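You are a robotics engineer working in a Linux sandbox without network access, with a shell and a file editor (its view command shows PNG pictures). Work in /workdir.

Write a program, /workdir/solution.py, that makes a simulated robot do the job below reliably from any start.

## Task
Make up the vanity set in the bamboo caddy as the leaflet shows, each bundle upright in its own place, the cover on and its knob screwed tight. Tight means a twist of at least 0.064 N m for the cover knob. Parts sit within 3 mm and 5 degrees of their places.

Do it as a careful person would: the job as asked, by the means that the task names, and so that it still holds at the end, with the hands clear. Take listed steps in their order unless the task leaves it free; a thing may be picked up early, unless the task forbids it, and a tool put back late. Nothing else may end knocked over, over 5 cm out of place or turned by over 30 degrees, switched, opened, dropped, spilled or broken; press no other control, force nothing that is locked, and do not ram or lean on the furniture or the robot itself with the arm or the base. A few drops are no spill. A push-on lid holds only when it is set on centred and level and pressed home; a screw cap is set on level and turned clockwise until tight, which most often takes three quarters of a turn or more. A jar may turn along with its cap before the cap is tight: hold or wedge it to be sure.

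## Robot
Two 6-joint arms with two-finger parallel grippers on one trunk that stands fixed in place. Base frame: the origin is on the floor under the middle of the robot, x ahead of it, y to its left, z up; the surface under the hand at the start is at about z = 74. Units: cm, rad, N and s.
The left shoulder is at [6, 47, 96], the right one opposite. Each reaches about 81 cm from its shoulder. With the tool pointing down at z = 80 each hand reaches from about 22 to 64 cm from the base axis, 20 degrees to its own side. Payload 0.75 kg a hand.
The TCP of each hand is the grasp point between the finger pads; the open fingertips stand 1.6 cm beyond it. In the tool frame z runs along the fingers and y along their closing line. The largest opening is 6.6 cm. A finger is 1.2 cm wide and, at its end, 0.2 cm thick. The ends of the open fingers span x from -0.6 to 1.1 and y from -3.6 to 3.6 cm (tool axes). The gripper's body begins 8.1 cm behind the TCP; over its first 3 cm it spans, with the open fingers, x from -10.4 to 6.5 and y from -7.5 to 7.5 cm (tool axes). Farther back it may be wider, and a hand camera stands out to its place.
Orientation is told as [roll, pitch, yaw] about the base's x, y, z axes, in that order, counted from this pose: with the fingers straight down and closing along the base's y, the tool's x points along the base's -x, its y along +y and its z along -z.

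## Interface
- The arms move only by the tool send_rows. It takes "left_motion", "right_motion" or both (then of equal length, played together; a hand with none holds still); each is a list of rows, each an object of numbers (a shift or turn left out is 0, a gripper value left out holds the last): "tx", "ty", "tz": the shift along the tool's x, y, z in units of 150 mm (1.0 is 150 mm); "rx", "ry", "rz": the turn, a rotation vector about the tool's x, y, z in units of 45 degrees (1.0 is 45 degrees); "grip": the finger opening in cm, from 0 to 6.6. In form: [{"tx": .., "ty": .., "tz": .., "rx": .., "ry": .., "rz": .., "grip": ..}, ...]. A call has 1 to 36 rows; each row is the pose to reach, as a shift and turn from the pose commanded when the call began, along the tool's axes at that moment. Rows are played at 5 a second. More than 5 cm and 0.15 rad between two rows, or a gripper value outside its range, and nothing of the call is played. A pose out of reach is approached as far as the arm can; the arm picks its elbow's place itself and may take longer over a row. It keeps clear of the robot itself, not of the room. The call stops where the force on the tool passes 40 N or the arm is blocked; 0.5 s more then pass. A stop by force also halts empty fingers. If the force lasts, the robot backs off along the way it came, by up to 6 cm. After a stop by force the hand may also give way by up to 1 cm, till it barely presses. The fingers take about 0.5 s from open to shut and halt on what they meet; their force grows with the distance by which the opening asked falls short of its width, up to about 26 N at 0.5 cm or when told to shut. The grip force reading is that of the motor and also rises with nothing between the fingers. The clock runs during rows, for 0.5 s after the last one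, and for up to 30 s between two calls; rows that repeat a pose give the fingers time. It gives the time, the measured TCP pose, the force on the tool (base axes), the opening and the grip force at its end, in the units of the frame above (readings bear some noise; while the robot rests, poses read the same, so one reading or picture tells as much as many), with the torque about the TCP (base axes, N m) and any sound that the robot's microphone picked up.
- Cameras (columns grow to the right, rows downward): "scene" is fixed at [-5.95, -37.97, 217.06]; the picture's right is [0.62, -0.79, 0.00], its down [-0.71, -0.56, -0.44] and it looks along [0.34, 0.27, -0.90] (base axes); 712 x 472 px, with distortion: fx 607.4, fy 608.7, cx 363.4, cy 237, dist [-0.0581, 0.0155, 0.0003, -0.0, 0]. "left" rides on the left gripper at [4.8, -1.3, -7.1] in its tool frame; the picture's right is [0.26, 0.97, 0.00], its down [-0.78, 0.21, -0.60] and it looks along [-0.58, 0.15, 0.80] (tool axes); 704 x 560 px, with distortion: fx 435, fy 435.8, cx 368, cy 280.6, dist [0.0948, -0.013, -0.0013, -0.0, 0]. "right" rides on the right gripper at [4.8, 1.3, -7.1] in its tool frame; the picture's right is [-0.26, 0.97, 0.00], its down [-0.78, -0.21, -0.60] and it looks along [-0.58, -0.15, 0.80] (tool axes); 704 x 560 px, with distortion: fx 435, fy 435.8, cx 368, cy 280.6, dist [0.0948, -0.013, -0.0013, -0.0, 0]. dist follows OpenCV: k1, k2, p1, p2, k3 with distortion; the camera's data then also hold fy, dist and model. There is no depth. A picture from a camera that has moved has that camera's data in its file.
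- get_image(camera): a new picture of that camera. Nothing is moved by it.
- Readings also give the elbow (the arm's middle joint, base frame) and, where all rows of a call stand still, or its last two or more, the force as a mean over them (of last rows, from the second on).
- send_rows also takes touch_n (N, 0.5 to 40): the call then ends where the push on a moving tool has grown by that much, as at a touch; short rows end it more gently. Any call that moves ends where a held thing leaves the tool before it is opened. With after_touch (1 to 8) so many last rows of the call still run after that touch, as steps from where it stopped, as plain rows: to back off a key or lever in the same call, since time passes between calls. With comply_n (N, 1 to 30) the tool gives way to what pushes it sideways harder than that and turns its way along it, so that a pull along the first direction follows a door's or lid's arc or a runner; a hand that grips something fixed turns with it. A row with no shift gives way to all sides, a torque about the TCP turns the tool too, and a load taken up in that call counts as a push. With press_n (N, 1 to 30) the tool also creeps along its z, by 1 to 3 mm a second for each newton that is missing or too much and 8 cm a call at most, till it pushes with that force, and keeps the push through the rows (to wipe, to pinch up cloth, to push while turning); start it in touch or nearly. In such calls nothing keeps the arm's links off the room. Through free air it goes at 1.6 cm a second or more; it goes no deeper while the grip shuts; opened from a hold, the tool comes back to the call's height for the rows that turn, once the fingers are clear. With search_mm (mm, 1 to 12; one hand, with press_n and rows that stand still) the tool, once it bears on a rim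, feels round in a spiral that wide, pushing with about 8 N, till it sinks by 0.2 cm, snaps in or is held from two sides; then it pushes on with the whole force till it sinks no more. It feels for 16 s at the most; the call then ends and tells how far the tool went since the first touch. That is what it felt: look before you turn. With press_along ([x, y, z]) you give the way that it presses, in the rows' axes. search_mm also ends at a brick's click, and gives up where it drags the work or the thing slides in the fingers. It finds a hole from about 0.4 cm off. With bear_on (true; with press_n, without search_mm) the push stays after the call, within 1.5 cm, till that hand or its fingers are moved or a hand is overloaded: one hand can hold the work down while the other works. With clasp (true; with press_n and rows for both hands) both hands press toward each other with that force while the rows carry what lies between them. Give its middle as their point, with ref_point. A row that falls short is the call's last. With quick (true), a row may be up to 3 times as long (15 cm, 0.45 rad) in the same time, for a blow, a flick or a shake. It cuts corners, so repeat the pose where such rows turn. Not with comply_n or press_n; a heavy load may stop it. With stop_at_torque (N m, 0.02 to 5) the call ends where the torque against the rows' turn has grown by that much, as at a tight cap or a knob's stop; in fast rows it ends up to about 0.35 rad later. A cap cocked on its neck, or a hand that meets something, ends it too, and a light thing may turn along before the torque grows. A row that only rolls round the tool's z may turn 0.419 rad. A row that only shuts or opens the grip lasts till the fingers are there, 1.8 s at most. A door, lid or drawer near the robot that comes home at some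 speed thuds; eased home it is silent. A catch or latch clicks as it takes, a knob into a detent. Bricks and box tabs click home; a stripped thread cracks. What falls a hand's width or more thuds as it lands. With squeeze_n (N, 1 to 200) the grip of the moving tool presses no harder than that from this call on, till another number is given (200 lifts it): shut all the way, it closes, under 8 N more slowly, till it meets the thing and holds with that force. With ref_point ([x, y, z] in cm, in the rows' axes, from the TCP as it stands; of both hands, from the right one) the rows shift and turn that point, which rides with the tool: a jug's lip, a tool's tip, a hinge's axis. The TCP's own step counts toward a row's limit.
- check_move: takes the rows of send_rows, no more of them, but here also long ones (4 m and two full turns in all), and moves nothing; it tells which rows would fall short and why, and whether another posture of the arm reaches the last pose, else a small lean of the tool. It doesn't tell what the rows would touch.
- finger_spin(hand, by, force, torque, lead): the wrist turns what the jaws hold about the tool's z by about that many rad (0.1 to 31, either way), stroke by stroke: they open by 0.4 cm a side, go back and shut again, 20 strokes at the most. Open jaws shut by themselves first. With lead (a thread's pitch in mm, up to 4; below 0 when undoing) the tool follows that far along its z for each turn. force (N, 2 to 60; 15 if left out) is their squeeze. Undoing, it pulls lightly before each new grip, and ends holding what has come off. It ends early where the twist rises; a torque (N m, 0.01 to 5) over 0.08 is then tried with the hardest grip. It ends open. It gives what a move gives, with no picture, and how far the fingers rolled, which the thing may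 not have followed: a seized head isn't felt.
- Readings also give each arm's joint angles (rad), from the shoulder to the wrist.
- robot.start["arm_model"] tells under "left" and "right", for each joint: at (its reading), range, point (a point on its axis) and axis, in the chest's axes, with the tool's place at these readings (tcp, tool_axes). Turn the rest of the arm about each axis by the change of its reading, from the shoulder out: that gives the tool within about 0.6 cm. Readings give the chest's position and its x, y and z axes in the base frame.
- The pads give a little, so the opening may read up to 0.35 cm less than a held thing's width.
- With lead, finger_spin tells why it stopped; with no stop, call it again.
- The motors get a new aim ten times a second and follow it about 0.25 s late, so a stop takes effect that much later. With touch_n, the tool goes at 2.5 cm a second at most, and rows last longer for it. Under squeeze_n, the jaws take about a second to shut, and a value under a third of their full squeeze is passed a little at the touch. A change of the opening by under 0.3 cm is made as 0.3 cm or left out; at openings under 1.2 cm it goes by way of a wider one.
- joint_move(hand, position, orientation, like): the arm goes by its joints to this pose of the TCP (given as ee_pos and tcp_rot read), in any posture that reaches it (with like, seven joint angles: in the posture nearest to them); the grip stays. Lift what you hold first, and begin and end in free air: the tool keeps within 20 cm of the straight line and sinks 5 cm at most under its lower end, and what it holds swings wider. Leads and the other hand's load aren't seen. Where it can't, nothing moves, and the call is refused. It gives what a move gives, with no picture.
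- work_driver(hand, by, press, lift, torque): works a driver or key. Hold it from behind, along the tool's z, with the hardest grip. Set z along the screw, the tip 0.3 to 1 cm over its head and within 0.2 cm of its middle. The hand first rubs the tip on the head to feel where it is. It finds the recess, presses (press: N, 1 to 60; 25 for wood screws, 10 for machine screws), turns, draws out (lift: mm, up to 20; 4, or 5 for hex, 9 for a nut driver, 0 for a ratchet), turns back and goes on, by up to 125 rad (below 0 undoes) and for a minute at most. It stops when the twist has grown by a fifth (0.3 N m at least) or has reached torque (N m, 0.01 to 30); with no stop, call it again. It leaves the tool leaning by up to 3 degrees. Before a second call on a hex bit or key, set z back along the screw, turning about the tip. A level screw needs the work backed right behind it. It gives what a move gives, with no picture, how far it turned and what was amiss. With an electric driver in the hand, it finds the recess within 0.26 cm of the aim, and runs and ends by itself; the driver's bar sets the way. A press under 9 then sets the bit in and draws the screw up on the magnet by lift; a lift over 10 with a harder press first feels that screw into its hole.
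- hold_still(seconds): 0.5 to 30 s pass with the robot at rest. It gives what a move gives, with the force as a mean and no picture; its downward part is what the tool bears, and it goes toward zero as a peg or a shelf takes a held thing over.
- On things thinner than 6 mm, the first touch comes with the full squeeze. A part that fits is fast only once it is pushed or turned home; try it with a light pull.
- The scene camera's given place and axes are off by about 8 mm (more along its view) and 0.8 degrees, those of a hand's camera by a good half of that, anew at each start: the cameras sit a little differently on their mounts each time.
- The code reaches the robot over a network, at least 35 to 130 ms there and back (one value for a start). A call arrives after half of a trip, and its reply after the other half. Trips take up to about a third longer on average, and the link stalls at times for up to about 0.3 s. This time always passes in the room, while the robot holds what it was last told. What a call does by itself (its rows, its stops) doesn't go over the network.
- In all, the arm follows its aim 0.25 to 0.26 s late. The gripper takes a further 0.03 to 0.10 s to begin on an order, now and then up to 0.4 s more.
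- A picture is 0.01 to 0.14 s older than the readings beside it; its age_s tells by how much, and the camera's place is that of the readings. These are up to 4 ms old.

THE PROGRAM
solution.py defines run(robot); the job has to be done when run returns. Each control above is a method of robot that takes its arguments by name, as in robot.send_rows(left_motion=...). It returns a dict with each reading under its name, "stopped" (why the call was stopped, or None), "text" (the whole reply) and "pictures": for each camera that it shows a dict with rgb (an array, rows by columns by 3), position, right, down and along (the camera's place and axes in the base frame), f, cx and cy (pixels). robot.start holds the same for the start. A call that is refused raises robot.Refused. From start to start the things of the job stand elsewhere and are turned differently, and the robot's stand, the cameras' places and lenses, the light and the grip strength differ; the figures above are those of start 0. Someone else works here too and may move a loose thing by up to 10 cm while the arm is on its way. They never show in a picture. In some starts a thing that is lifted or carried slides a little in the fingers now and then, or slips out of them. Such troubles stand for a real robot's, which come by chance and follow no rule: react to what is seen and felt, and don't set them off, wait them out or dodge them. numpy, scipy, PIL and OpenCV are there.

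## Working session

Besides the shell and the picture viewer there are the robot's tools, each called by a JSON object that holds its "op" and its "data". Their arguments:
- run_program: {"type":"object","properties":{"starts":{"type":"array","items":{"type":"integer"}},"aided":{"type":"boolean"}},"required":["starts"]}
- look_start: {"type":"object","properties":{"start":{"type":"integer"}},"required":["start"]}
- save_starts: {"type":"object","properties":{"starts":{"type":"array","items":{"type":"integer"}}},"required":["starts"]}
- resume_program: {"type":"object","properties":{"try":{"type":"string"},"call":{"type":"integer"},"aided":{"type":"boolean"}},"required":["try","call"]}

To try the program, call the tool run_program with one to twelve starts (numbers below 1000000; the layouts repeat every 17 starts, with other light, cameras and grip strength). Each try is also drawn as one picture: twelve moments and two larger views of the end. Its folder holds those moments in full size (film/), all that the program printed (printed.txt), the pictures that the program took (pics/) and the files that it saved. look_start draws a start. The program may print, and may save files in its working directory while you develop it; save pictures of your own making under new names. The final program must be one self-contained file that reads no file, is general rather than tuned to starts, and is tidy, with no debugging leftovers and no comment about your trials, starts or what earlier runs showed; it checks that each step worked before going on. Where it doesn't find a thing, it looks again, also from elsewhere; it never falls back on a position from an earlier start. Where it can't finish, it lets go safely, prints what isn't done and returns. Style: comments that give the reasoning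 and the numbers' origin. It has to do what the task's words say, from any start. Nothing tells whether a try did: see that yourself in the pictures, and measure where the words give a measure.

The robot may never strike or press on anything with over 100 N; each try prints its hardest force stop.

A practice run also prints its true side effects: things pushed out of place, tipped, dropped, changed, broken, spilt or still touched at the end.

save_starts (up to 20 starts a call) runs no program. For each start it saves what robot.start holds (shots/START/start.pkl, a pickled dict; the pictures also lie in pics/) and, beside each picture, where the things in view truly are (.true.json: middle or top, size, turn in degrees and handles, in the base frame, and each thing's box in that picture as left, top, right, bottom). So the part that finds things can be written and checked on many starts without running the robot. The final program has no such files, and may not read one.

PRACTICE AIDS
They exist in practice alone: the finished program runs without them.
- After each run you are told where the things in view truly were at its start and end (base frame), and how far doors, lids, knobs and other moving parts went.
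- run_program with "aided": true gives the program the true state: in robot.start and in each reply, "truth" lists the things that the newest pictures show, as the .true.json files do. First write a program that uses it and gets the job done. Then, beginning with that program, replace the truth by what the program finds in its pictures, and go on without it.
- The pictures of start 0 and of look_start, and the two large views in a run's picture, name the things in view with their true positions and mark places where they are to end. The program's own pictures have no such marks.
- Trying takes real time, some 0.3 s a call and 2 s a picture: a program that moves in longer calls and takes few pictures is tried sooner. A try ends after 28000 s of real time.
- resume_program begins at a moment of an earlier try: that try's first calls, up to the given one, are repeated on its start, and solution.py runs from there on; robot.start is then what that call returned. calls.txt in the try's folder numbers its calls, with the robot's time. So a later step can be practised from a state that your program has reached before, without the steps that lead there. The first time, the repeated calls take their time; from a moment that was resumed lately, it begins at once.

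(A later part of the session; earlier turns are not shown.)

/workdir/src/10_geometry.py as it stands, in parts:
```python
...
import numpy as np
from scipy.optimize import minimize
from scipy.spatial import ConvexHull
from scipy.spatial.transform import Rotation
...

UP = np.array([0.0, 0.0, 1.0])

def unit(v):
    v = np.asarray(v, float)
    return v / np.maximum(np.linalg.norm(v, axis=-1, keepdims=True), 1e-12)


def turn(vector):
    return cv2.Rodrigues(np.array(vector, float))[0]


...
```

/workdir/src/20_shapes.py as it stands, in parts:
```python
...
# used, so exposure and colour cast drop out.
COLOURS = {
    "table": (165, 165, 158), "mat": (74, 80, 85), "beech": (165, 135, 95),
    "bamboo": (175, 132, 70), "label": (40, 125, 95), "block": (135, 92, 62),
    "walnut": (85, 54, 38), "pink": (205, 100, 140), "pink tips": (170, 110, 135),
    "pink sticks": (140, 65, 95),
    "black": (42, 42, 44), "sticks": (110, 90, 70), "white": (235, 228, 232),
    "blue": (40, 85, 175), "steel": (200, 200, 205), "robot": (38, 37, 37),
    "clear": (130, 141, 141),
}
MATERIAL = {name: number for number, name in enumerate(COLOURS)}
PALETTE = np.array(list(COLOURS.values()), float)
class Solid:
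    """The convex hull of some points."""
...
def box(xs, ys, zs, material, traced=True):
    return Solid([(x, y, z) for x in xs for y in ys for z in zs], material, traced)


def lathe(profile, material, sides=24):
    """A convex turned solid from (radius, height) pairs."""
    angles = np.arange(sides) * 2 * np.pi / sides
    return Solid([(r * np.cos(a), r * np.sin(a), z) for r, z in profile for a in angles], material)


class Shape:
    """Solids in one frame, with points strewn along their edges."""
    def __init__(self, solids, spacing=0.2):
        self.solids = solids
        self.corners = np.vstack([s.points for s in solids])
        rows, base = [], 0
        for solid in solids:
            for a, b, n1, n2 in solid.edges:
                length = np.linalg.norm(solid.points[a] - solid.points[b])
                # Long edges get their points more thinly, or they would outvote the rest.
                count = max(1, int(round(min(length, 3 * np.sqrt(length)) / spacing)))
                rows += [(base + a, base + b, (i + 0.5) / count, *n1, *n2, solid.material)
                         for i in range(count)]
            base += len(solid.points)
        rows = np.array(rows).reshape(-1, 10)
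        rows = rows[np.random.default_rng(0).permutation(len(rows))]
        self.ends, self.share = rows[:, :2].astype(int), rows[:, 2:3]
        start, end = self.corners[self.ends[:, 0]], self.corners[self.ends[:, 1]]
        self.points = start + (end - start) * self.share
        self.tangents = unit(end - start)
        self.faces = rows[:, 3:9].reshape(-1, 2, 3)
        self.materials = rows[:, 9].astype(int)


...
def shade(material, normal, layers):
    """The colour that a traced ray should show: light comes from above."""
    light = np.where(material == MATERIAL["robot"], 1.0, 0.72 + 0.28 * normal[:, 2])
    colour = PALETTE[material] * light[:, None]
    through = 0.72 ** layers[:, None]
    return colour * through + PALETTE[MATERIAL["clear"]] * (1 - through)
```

View /tmp/b2.png

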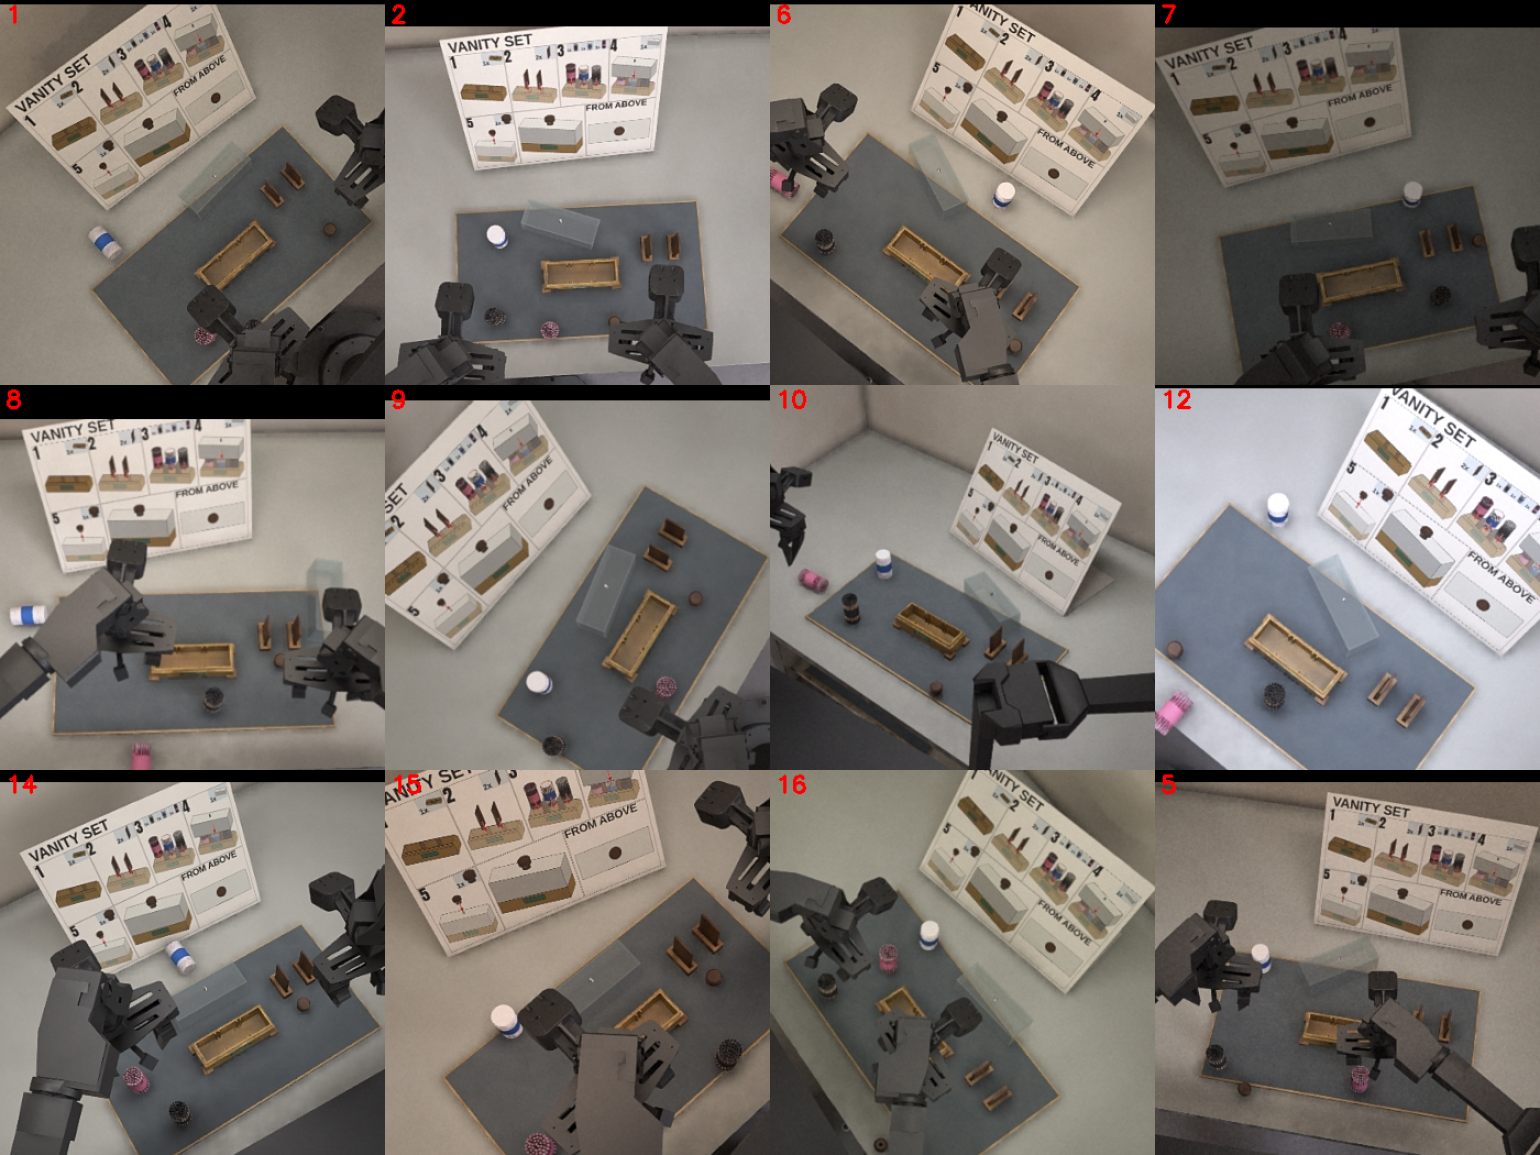

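```bash
cd /workdir
python3 - <<'E'
import re
p='/workdir/src/10_geometry.py'; s=open(p).read()
a=s.index('def turn(vector)')
s=s[:a]+'''def length(v):
    return np.linalg.norm(v, axis=-1)


def turn(vector):
    return cv2.Rodrigues(np.array(vector, float))[0]


def turn_of(matrix):
    return Rotation.from_matrix(matrix).as_rotvec()


def swing(start, end):
    """The smallest rotation that takes one direction to another."""
    start, end = unit(start), unit(end)
    return turn(unit(np.cross(start, end)) * np.arccos(np.clip(start @ end, -1, 1)))


def pose(position=(0, 0, 0), axes=np.eye(3)):
    position, axes = np.asarray(position, float), np.asarray(axes, float)
    result = np.zeros(np.broadcast_shapes(position.shape[:-1], axes.shape[:-2]) + (4, 4))
    result[..., :3, :3], result[..., :3, 3], result[..., 3, 3] = axes, position, 1
    return result


def hinge(axis, angle, position=(0, 0, 0)):
    """The pose at a position that is turned about x, y or z; many angles give many poses."""
    angle = np.asarray(angle, float)
    a, b = (axis + 1) % 3, (axis + 2) % 3
    axes = np.zeros(angle.shape + (3, 3))
    axes[..., axis, axis] = 1
    axes[..., a, a] = axes[..., b, b] = np.cos(angle)
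    axes[..., b, a], axes[..., a, b] = np.sin(angle), -np.sin(angle)
    return pose(position, axes)


def inverse(a):
    back = np.swapaxes(a[..., :3, :3], -1, -2)
    return pose(-(back @ a[..., :3, 3:])[..., 0], back)


def carry(a, points):
    """Points given in the frame a, in the frame around it; many poses give many sets."""
    shift = a[:3, 3] if a.ndim == 2 else a[..., None, :3, 3]
    return np.asarray(points) @ np.swapaxes(a[..., :3, :3], -1, -2) + shift


def nudge(a, twist):
    """The pose a, shifted and turned along its own axes."""
    return a @ pose(twist[:3], turn(twist[3:]))


def twist_between(a, b):
    """The twist for which nudge(a, twist) is b."""
    step = inverse(a) @ b
    return np.concatenate([step[..., :3, 3], turn_of(step[..., :3, :3])], -1)


def adjoint(a):
    """The matrix that takes a twist along the axes of a to the frame around it."""
    axes = a[..., :3, :3]
    result = np.zeros(a.shape[:-2] + (6, 6))
    result[..., :3, :3] = result[..., 3:, 3:] = axes
    result[..., :3, 3:] = np.cross(a[..., :3, 3:], axes, axis=-2)
    return result


def shifted(a, shift):
    """The pose a, shifted along the axes around it."""
    return pose(a[..., :3, 3] + shift, a[..., :3, :3])


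def raised(a, height):
    return shifted(a, height * UP)


def between(a, b, shares):
    """Poses on the straight way from a to b."""
    twists = np.outer(shares, twist_between(a, b))
    return a @ pose(twists[:, :3], Rotation.from_rotvec(twists[:, 3:]).as_matrix())


def spread_of(*deviations):
    """A covariance from standard deviations."""
    return np.diag(np.hstack(deviations) ** 2)
'''
s=s.replace("UP = np.array([0.0, 0.0, 1.0])","X, Y, Z = range(3)\nUP = np.array([0.0, 0.0, 1.0])")
s=s.replace("from scipy.optimize import minimize\n","")
open(p,'w').write(s)
p='/workdir/src/20_shapes.py'; s=open(p).read()
a=s.index('COLOURS = {'); b=s.index('MATERIAL =')
s=s[:a]+'''COLOURS = {
    "table": (143, 145, 142), "mat": (74, 80, 85), "beech": (150, 128, 95),
    "bamboo": (140, 108, 62), "label": (55, 110, 88), "block": (105, 80, 57),
    "walnut": (77, 56, 44), "pink": (185, 98, 128), "pink tips": (135, 95, 108),
    "pink sticks": (115, 63, 78), "black": (42, 42, 43), "sticks": (103, 87, 70),
    "white": (228, 226, 232), "blue": (58, 98, 172), "steel": (185, 185, 185),
    "robot": (34, 32, 31), "paper": (200, 198, 192), "clear": (135, 145, 147),
}
'''+s[b:]
s=s.replace("0.72 + 0.28 * normal[:, 2]","0.62 + 0.38 * normal[:, 2]").replace("through = 0.72 **","through = 0.73 **")
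s=s.replace("length = np.linalg.norm(solid.points[a] - solid.points[b])","span = length(solid.points[a] - solid.points[b])").replace("min(length, 3 * np.sqrt(length))","min(span, 3 * np.sqrt(span))")
open(p,'w').write(s)
E
cat > src/25_things.py <<'E'


# ---------------------------------------------------------------------------
# The kit and the hand. Sizes are measured in the hand cameras' pictures.
#
# All places are given in the caddy's frame: the origin is on the mat under the
# caddy's middle, x runs along the caddy to the robot's right, y away from it.
# ---------------------------------------------------------------------------

TABLE_TOP = -0.9
BOARD_MIDDLE, BOARD_HALF = np.array([0.0, 1.0]), np.array([28.0, 15.0])
CADDY_FLOOR, CADDY_SHOULDER, CADDY_RIM = 0.6, 3.15, 3.98
SLOTS = (-2.5, 2.5)
HOLDERS = ((15.0, 5.0), (21.0, 5.0))
HOLDER_FLOOR, HOLDER_RIM = 0.3, 1.49
SIDES = (-1, 1)


def board_shape():
    """The board with its mat, the two holders and the caddy in its corner blocks."""
    solids = [box((-28, 28), (-14, 16), (TABLE_TOP, -0.19), "beech"),
              box((-27.6, 27.6), (-13.6, 15.6), (-0.2, 0), "mat"),
              box((-7.4, 7.4), (-2.2, 2.2), (0, CADDY_FLOOR), "bamboo"),
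              box((-2.5, 2.5), (-2.92, -2.9), (1.24, 2.66), "label")]
    lip = [(7.4, 2.2, CADDY_SHOULDER), (7.75, 2.54, CADDY_SHOULDER), (7.75, 2.54, 3.76),
           (7.58, 2.38, CADDY_RIM), (7.4, 2.2, CADDY_RIM)]
    flare = [(0.24, 3.6), (0.55, 3.6), (0.41, CADDY_RIM), (0.57, CADDY_RIM)]
    for a in SIDES:
        solids += [box((-8.1, 8.1), (a * 2.2, a * 2.9), (0, CADDY_SHOULDER), "bamboo"),
                   box((a * 7.4, a * 8.1), (-2.2, 2.2), (0, CADDY_SHOULDER), "bamboo"),
                   Solid([(b * x, a * y, z) for b in SIDES for x, y, z in lip], "bamboo"),
                   Solid([(a * x, b * y, z) for b in SIDES for x, y, z in lip], "bamboo")]
        for x, y in HOLDERS:
            solids += [box((x + a * 0.4, x + a * 1.1), (y - 2.8, y + 2.8), (0, HOLDER_RIM), "block"),
                       box((x - 0.4, x + 0.4), (y + a * 2.37, y + a * 2.8), (0, HOLDER_RIM), "block")]
        for b in SIDES:
            solids += [box((a * 8.18, a * 8.76), (b * 1.58, b * 3.56), (0, 0.93), "block"),
                       box((a * 6.77, a * 8.18), (b * 2.98, b * 3.56), (0, 0.93), "block")]
            for x in SLOTS:
                rib = (a * 1.8, a * 2.2)
                solids += [box((x + b * 0.24, x + b * 0.55), rib, (CADDY_FLOOR, 3.6), "bamboo"),
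                           Solid([(x + b * u, y, z) for y in rib for u, z in flare], "bamboo")]
    return Shape(solids)


BOARD = board_shape()
TABLE = Shape([box((-150, 150), (-150, 150), (-5, TABLE_TOP), "table", traced=False)])


def swab_shape(band, sticks, tips):
    solids = [lathe([(1.79, -1.34), (1.79, 1.34)], band)]
    for a in SIDES:
        solids += [lathe([(1.77, a * 1.34), (1.77, a * 2.5)], sticks),
                   lathe([(1.79, a * 2.5), (1.79, a * 3.4), (1.65, a * 3.68)], tips)]
    return Shape(solids)


def pad_shape():
    return Shape([lathe([(1.87, -1.23), (1.87, 1.23)], "blue")]
                 + [lathe([(1.86, a * 1.23), (1.86, a * 3.42)], "white") for a in SIDES])


def knob_shape():
    return Shape([lathe([(0.9, -1.3), (0.9, -0.76)], "walnut", 16),
                  lathe([(0.6, -0.76), (0.6, -0.5)], "walnut", 16),
                  lathe([(0.6, -0.5), (1.38, -0.16), (1.38, 0.94), (1.09, 1.27)], "walnut")], 0.12)


def cover_shape():
    solids = [box((-8.1, 8.1), (-2.9, 2.9), (2.7, 3.0), "clear"),
              lathe([(0.29, 3.0), (0.29, 3.8)], "steel", 12)]
    for a in SIDES:
        solids += [box((-8.1, 8.1), (a * 2.6, a * 2.9), (-3.0, 2.7), "clear"),
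                   box((a * 7.8, a * 8.1), (-2.6, 2.6), (-3.0, 2.7), "clear")]
    return Shape(solids)


def finger_corners(side, gap, back, grown=0.0):
    """A finger's cross-sections at its tip and back (cm) behind it; it tapers evenly."""
    tip = np.array([(0.65, 0), (-0.4, 0), (0.65, 0.03), (-0.4, 0.03)])
    taper = np.array([(0.1, 0.094), (-0.346, 0.094), (0.182, 0.486), (-0.34, 0.486)])
    outward = grown * np.array([(1, -1), (-1, -1), (1, 1), (-1, 1)])
    return np.array([(x, side * (gap / 2 + y), 1.6 - depth + grown)
                     for depth in (0, back) for x, y in tip + depth * taper + outward])


def finger_shape(gap):
    """The last 3.6 cm of the fingers, whose outlines tell where the camera sits."""
    return Shape([Solid(finger_corners(side, gap, 3.6), "robot") for side in SIDES], 0.1)


def hand_shape(gap):
    """The hand as something that hides things, a little larger than it is."""
    solids = [box((-3.5, 3.2), (-7, 7), (-13, -8.1), "robot", traced=False),
              box((-10.4, -3), (-2.5, 2.5), (-14, -8.1), "robot", traced=False)]
    for side in SIDES:
        solids += [Solid(finger_corners(side, gap, 7.2, 0.06), "robot", traced=False),
                   box((-2.9, 1.9), (side * (gap / 2 + 0.5), side * (gap / 2 + 4.4)), (-8.1, -4.5),
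                       "robot", traced=False)]
    return Shape(solids)
E
cat > src/40_arm.py <<'E'


# ---------------------------------------------------------------------------
# An arm: where its hand truly is, and how to get it somewhere.
# ---------------------------------------------------------------------------

# Each joint's axis and its place on the link before, as arm_model tells them.
LINKS = ((Z, (0, 0, 0)), (Y, (0, 0, 0)), (Y, (5.955, 0, 30)),
         (Z, (0, 0, 30)), (Y, (0, 0, 0)), (Z, (0, 0, 19.97)))
HAND_LENGTH = 19.97
# The joints' ranges, less the errors of their readings. The elbow stays 0.3 rad
# short of straight and the wrist 0.3 rad from its singular pose.
LOWEST = np.array([-2.8, -1.6, 0.5, -2.8, 0.3, -2.9])
HIGHEST = np.array([2.8, 1.19, 2.9, 2.8, 2.12, 2.9])
FINGERS_DOWN = np.diag([-1.0, 1.0, -1.0])
OPEN = 6.6


def chain(q):
    """The frames behind the six joints, from the shoulder; the last is the tool."""
    frames = [np.eye(4)]
    for joint, (axis, place) in enumerate(LINKS):
        frames.append(frames[-1] @ hinge(axis, q[..., joint], place))
    return np.stack(frames[1:], -3)


def angles_for(tool):
    """The joint angles, elbow up, for a tool pose in the shoulder's frame."""
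    x, y, z = np.moveaxis(tool[..., :3, 3] - HAND_LENGTH * tool[..., :3, 2], -1, 0)
    upper, crook = np.hypot(5.955, 30), np.arctan2(5.955, 30)
    bend = np.arccos(np.clip((x * x + y * y + z * z - upper ** 2 - 30 ** 2) / (60 * upper), -1, 1))
    waist = np.arctan2(y, x)
    shoulder = np.arctan2(np.hypot(x, y), z) - np.arctan2(30 * np.sin(bend), upper + 30 * np.cos(bend)) - crook
    rest = hinge(Y, -shoulder - bend - crook) @ hinge(Z, -waist) @ tool
    return np.stack([waist, shoulder, bend + crook, np.arctan2(rest[..., 1, 2], rest[..., 0, 2]),
                     np.arccos(np.clip(rest[..., 2, 2], -1, 1)),
                     np.arctan2(rest[..., 2, 1], -rest[..., 2, 0])], -1)


def joint_twists(frames):
    """The twist, in the frame around the arm, that a radian of each joint gives."""
    return np.stack([adjoint(frames[..., joint, :, :])[..., 3 + axis]
                     for joint, (axis, _) in enumerate(LINKS)], -1)


def within_range(q):
    return ((q > LOWEST) & (q < HIGHEST)).all(-1)


class Calibration:
    """Takes joint readings to true poses in the caddy's frame.

    The readings are off by the arm's stand, by an offset in each joint and by
    the seats of fingers and camera. These 24 errors are fitted to every sight
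    of the board and of the fingers; then about 0.3 mm are left.
    """

    PRIOR = spread_of([2, 2, 0.8], [0.012, 0.012, 0.025],       # stand, as the scene camera tells it
                      [0.04, 0.015, 0.015, 0.08, 0.04, 0.05],    # joints
                      [0.08] * 3, [0.004] * 3,                   # fingers
                      [0.35] * 3, [0.007] * 3)                   # camera
    JOINT_NOISE = 0.0006  # rad; the readings come in steps of 0.0015

    def __init__(self, shoulder, mount):
        self.told_shoulder, self.told_mount = shoulder, mount
        self.errors, self.spread = np.zeros(24), self.PRIOR
        self.board_sights, self.finger_sights = [], []
        self.apply()

    def apply(self):
        stand, self.offsets, tip, seat = self.errors.reshape(4, 6)
        self.shoulder = nudge(np.eye(4), stand) @ self.told_shoulder
        self.tip, self.mount = nudge(np.eye(4), tip), nudge(self.told_mount, seat)

    def frames(self, q):
        return self.shoulder @ chain(q + self.offsets)

    def tool(self, q):
        return self.frames(q)[..., -1, :, :] @ self.tip

    def angles(self, tool):
        return angles_for(inverse(self.shoulder) @ tool @ inverse(self.tip)) - self.offsets

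    def slopes(self, q):
        """The camera's pose, and its twist in the caddy's frame for a unit of each error."""
        frames = self.frames(q)
        tool = frames[..., -1, :, :] @ self.tip
        camera = tool @ self.mount
        stand = np.broadcast_to(np.eye(6), q.shape[:-1] + (6, 6))
        return camera, np.concatenate([stand, joint_twists(frames), adjoint(tool), adjoint(camera)], -1)

    def noise(self, slopes):
        joints = slopes[..., 6:12] * self.JOINT_NOISE
        return joints @ np.swapaxes(joints, -1, -2)

    def camera(self, q):
        """The camera's pose, and the covariance of its twist in the caddy's frame."""
        camera, slopes = self.slopes(q)
        return camera, slopes @ self.spread @ slopes.T + 2 * self.noise(slopes)

    def solve(self):
        """Gauss-Newton over all sights; each is a seen pose with its information and pull."""
        for _ in range(3):
            information = np.linalg.inv(self.PRIOR)
            pull = -information @ self.errors
            for seen, known, drawn in self.finger_sights:
                slopes = np.hstack([np.zeros((6, 18)), -adjoint(self.mount)])
                information += slopes.T @ known @ slopes
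                pull += slopes.T @ (drawn - known @ twist_between(seen, inverse(self.mount)))
            if self.board_sights:
                q, seen, known, drawn = map(np.array, zip(*self.board_sights))
                camera, slopes = self.slopes(q)
                miss = twist_between(seen, inverse(camera))[..., None]
                # Sights from other postures count less, so what the model lacks stays local.
                distance = length((q - q[-1])[:, :5])[:, None, None]
                blend = np.linalg.inv(np.eye(6) + known @ self.noise(slopes) * (1 + 4 * distance))
                back = -np.swapaxes(slopes, 1, 2) @ blend
                information -= (back @ known @ slopes).sum(0)
                pull += (back @ (drawn[..., None] - known @ miss)).sum(0)[:, 0]
            self.spread = np.linalg.inv(information)
            self.errors = self.errors + self.spread @ pull
            self.apply()


class Friction:
    """Learns how far each joint stays behind its command.

    A joint rests anywhere in a band around the command and is dragged by the
    band's edge. A Kalman filter follows each band's middle and half width.
    """

    def __init__(self):
        self.state = 1e-3 * np.array([[0, 6, -3, 0, 3, 0], [4.5, 13, 9, 7, 3.5, 6]], float).T
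        self.spread = np.tile(spread_of(0.004, 0.002), (6, 1, 1))

    def lag(self, direction):
        return self.state[:, 0] - direction * self.state[:, 1]

    def forget(self, travel):
        """The middle is the joint's sag, which changes with the posture."""
        self.spread[:, 0, 0] += 0.0007 ** 2 + 0.005 ** 2 * travel

    def learn(self, joint, direction, lag):
        row = np.array([1, -direction])
        gain = self.spread[joint] @ row / (row @ self.spread[joint] @ row + 0.001 ** 2)
        self.state[joint] += gain * (lag - row @ self.state[joint])
        self.state[joint, 1] = max(self.state[joint, 1], 0.001)
        self.spread[joint] -= np.outer(gain, row @ self.spread[joint])
E
cat > dev/build.py <<'E'
import sys,glob
s=''.join(open(f).read() for f in sorted(glob.glob('/workdir/src/*.py')))
for f in sys.argv[1:]: s+='\n\n'+open(f).read()
compile(s,'solution.py','exec'); open('/workdir/solution.py','w').write(s); print(len(s.splitlines()),'lines')
E
cat runs/003_start2/printed.txt | head -60; sed -n '/^def run/,$p' runs/003_start2/solution.py
```

```text
right hand would fall short: row 1 (row 1: the arm is stretched; short by 16.5 cm and 0.0 rad; no clear posture reaches the last pose from here)
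def run(robot):
    g=Rig(robot); h='right'; log=[]
    p0,_=g.pose(h); cmd=[p0.copy(),R0.copy()]
    def rec(tag):
        log.append((tag,cmd[0].copy(),cmd[1].copy(),{k:v for k,v in g.last.items() if k not in('pictures','truth')}))
    def goto(p,R,tag,step=2.5,hold=2):
        p=np.array(p,float)
        d=cmd[1].T@(p-cmd[0]); w=Rot.from_matrix(cmd[1].T@R).as_rotvec()
        n=int(max(1,np.ceil(np.linalg.norm(d)/step),np.ceil(np.linalg.norm(w)/0.1)))
        rows=[]
        for i in list(range(1,n+1))+[n]*hold:
            a=i/n; v=np.r_[d*a/15,w*a/(np.pi/4)]
            rows.append({k:float(x) for k,x in zip(('tx','ty','tz','rx','ry','rz'),v)})
        o=g.send(h,rows); cmd[0]=p; cmd[1]=R; rec(tag)
        if o['stopped']: print(tag,o['stopped'])
    rec('start')
    P=np.array([42,-22,92.]); R=rpy2R([0,0,0])
    goto(P,R,'go')
    for i in range(3):
        g.last=robot.hold_still(seconds=1.0); rec('hold')
    for ax in range(3):
        e=np.eye(3)[ax]
        for k in list(range(1,9))+list(range(7,-9,-1))+list(range(-7,1)):
            goto(P+e*0.15*k,R,'ax%d'%ax)
    rng=np.random.default_rng(0)
    for i in range(40):
        while True:
            p=np.array([rng.uniform(30,55),rng.uniform(-35,0),rng.uniform(90,100)]); R=rpy2R([rng.uniform(-.1,.5),rng.uniform(-.6,.1),rng.uniform(-.8,.8)])
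            if np.linalg.norm(p-20*R[:,2]-SH[h])<59.5: break
        goto(p,R,'rand',step=rng.choice([1.5,4]))
    g.last=robot.hold_still(seconds=3.0); rec('hold')
    print(robot.check_move(right_motion=[dict(tx=-2.0)])['text'])
    pickle.dump(log,open('log.pkl','wb'))
```

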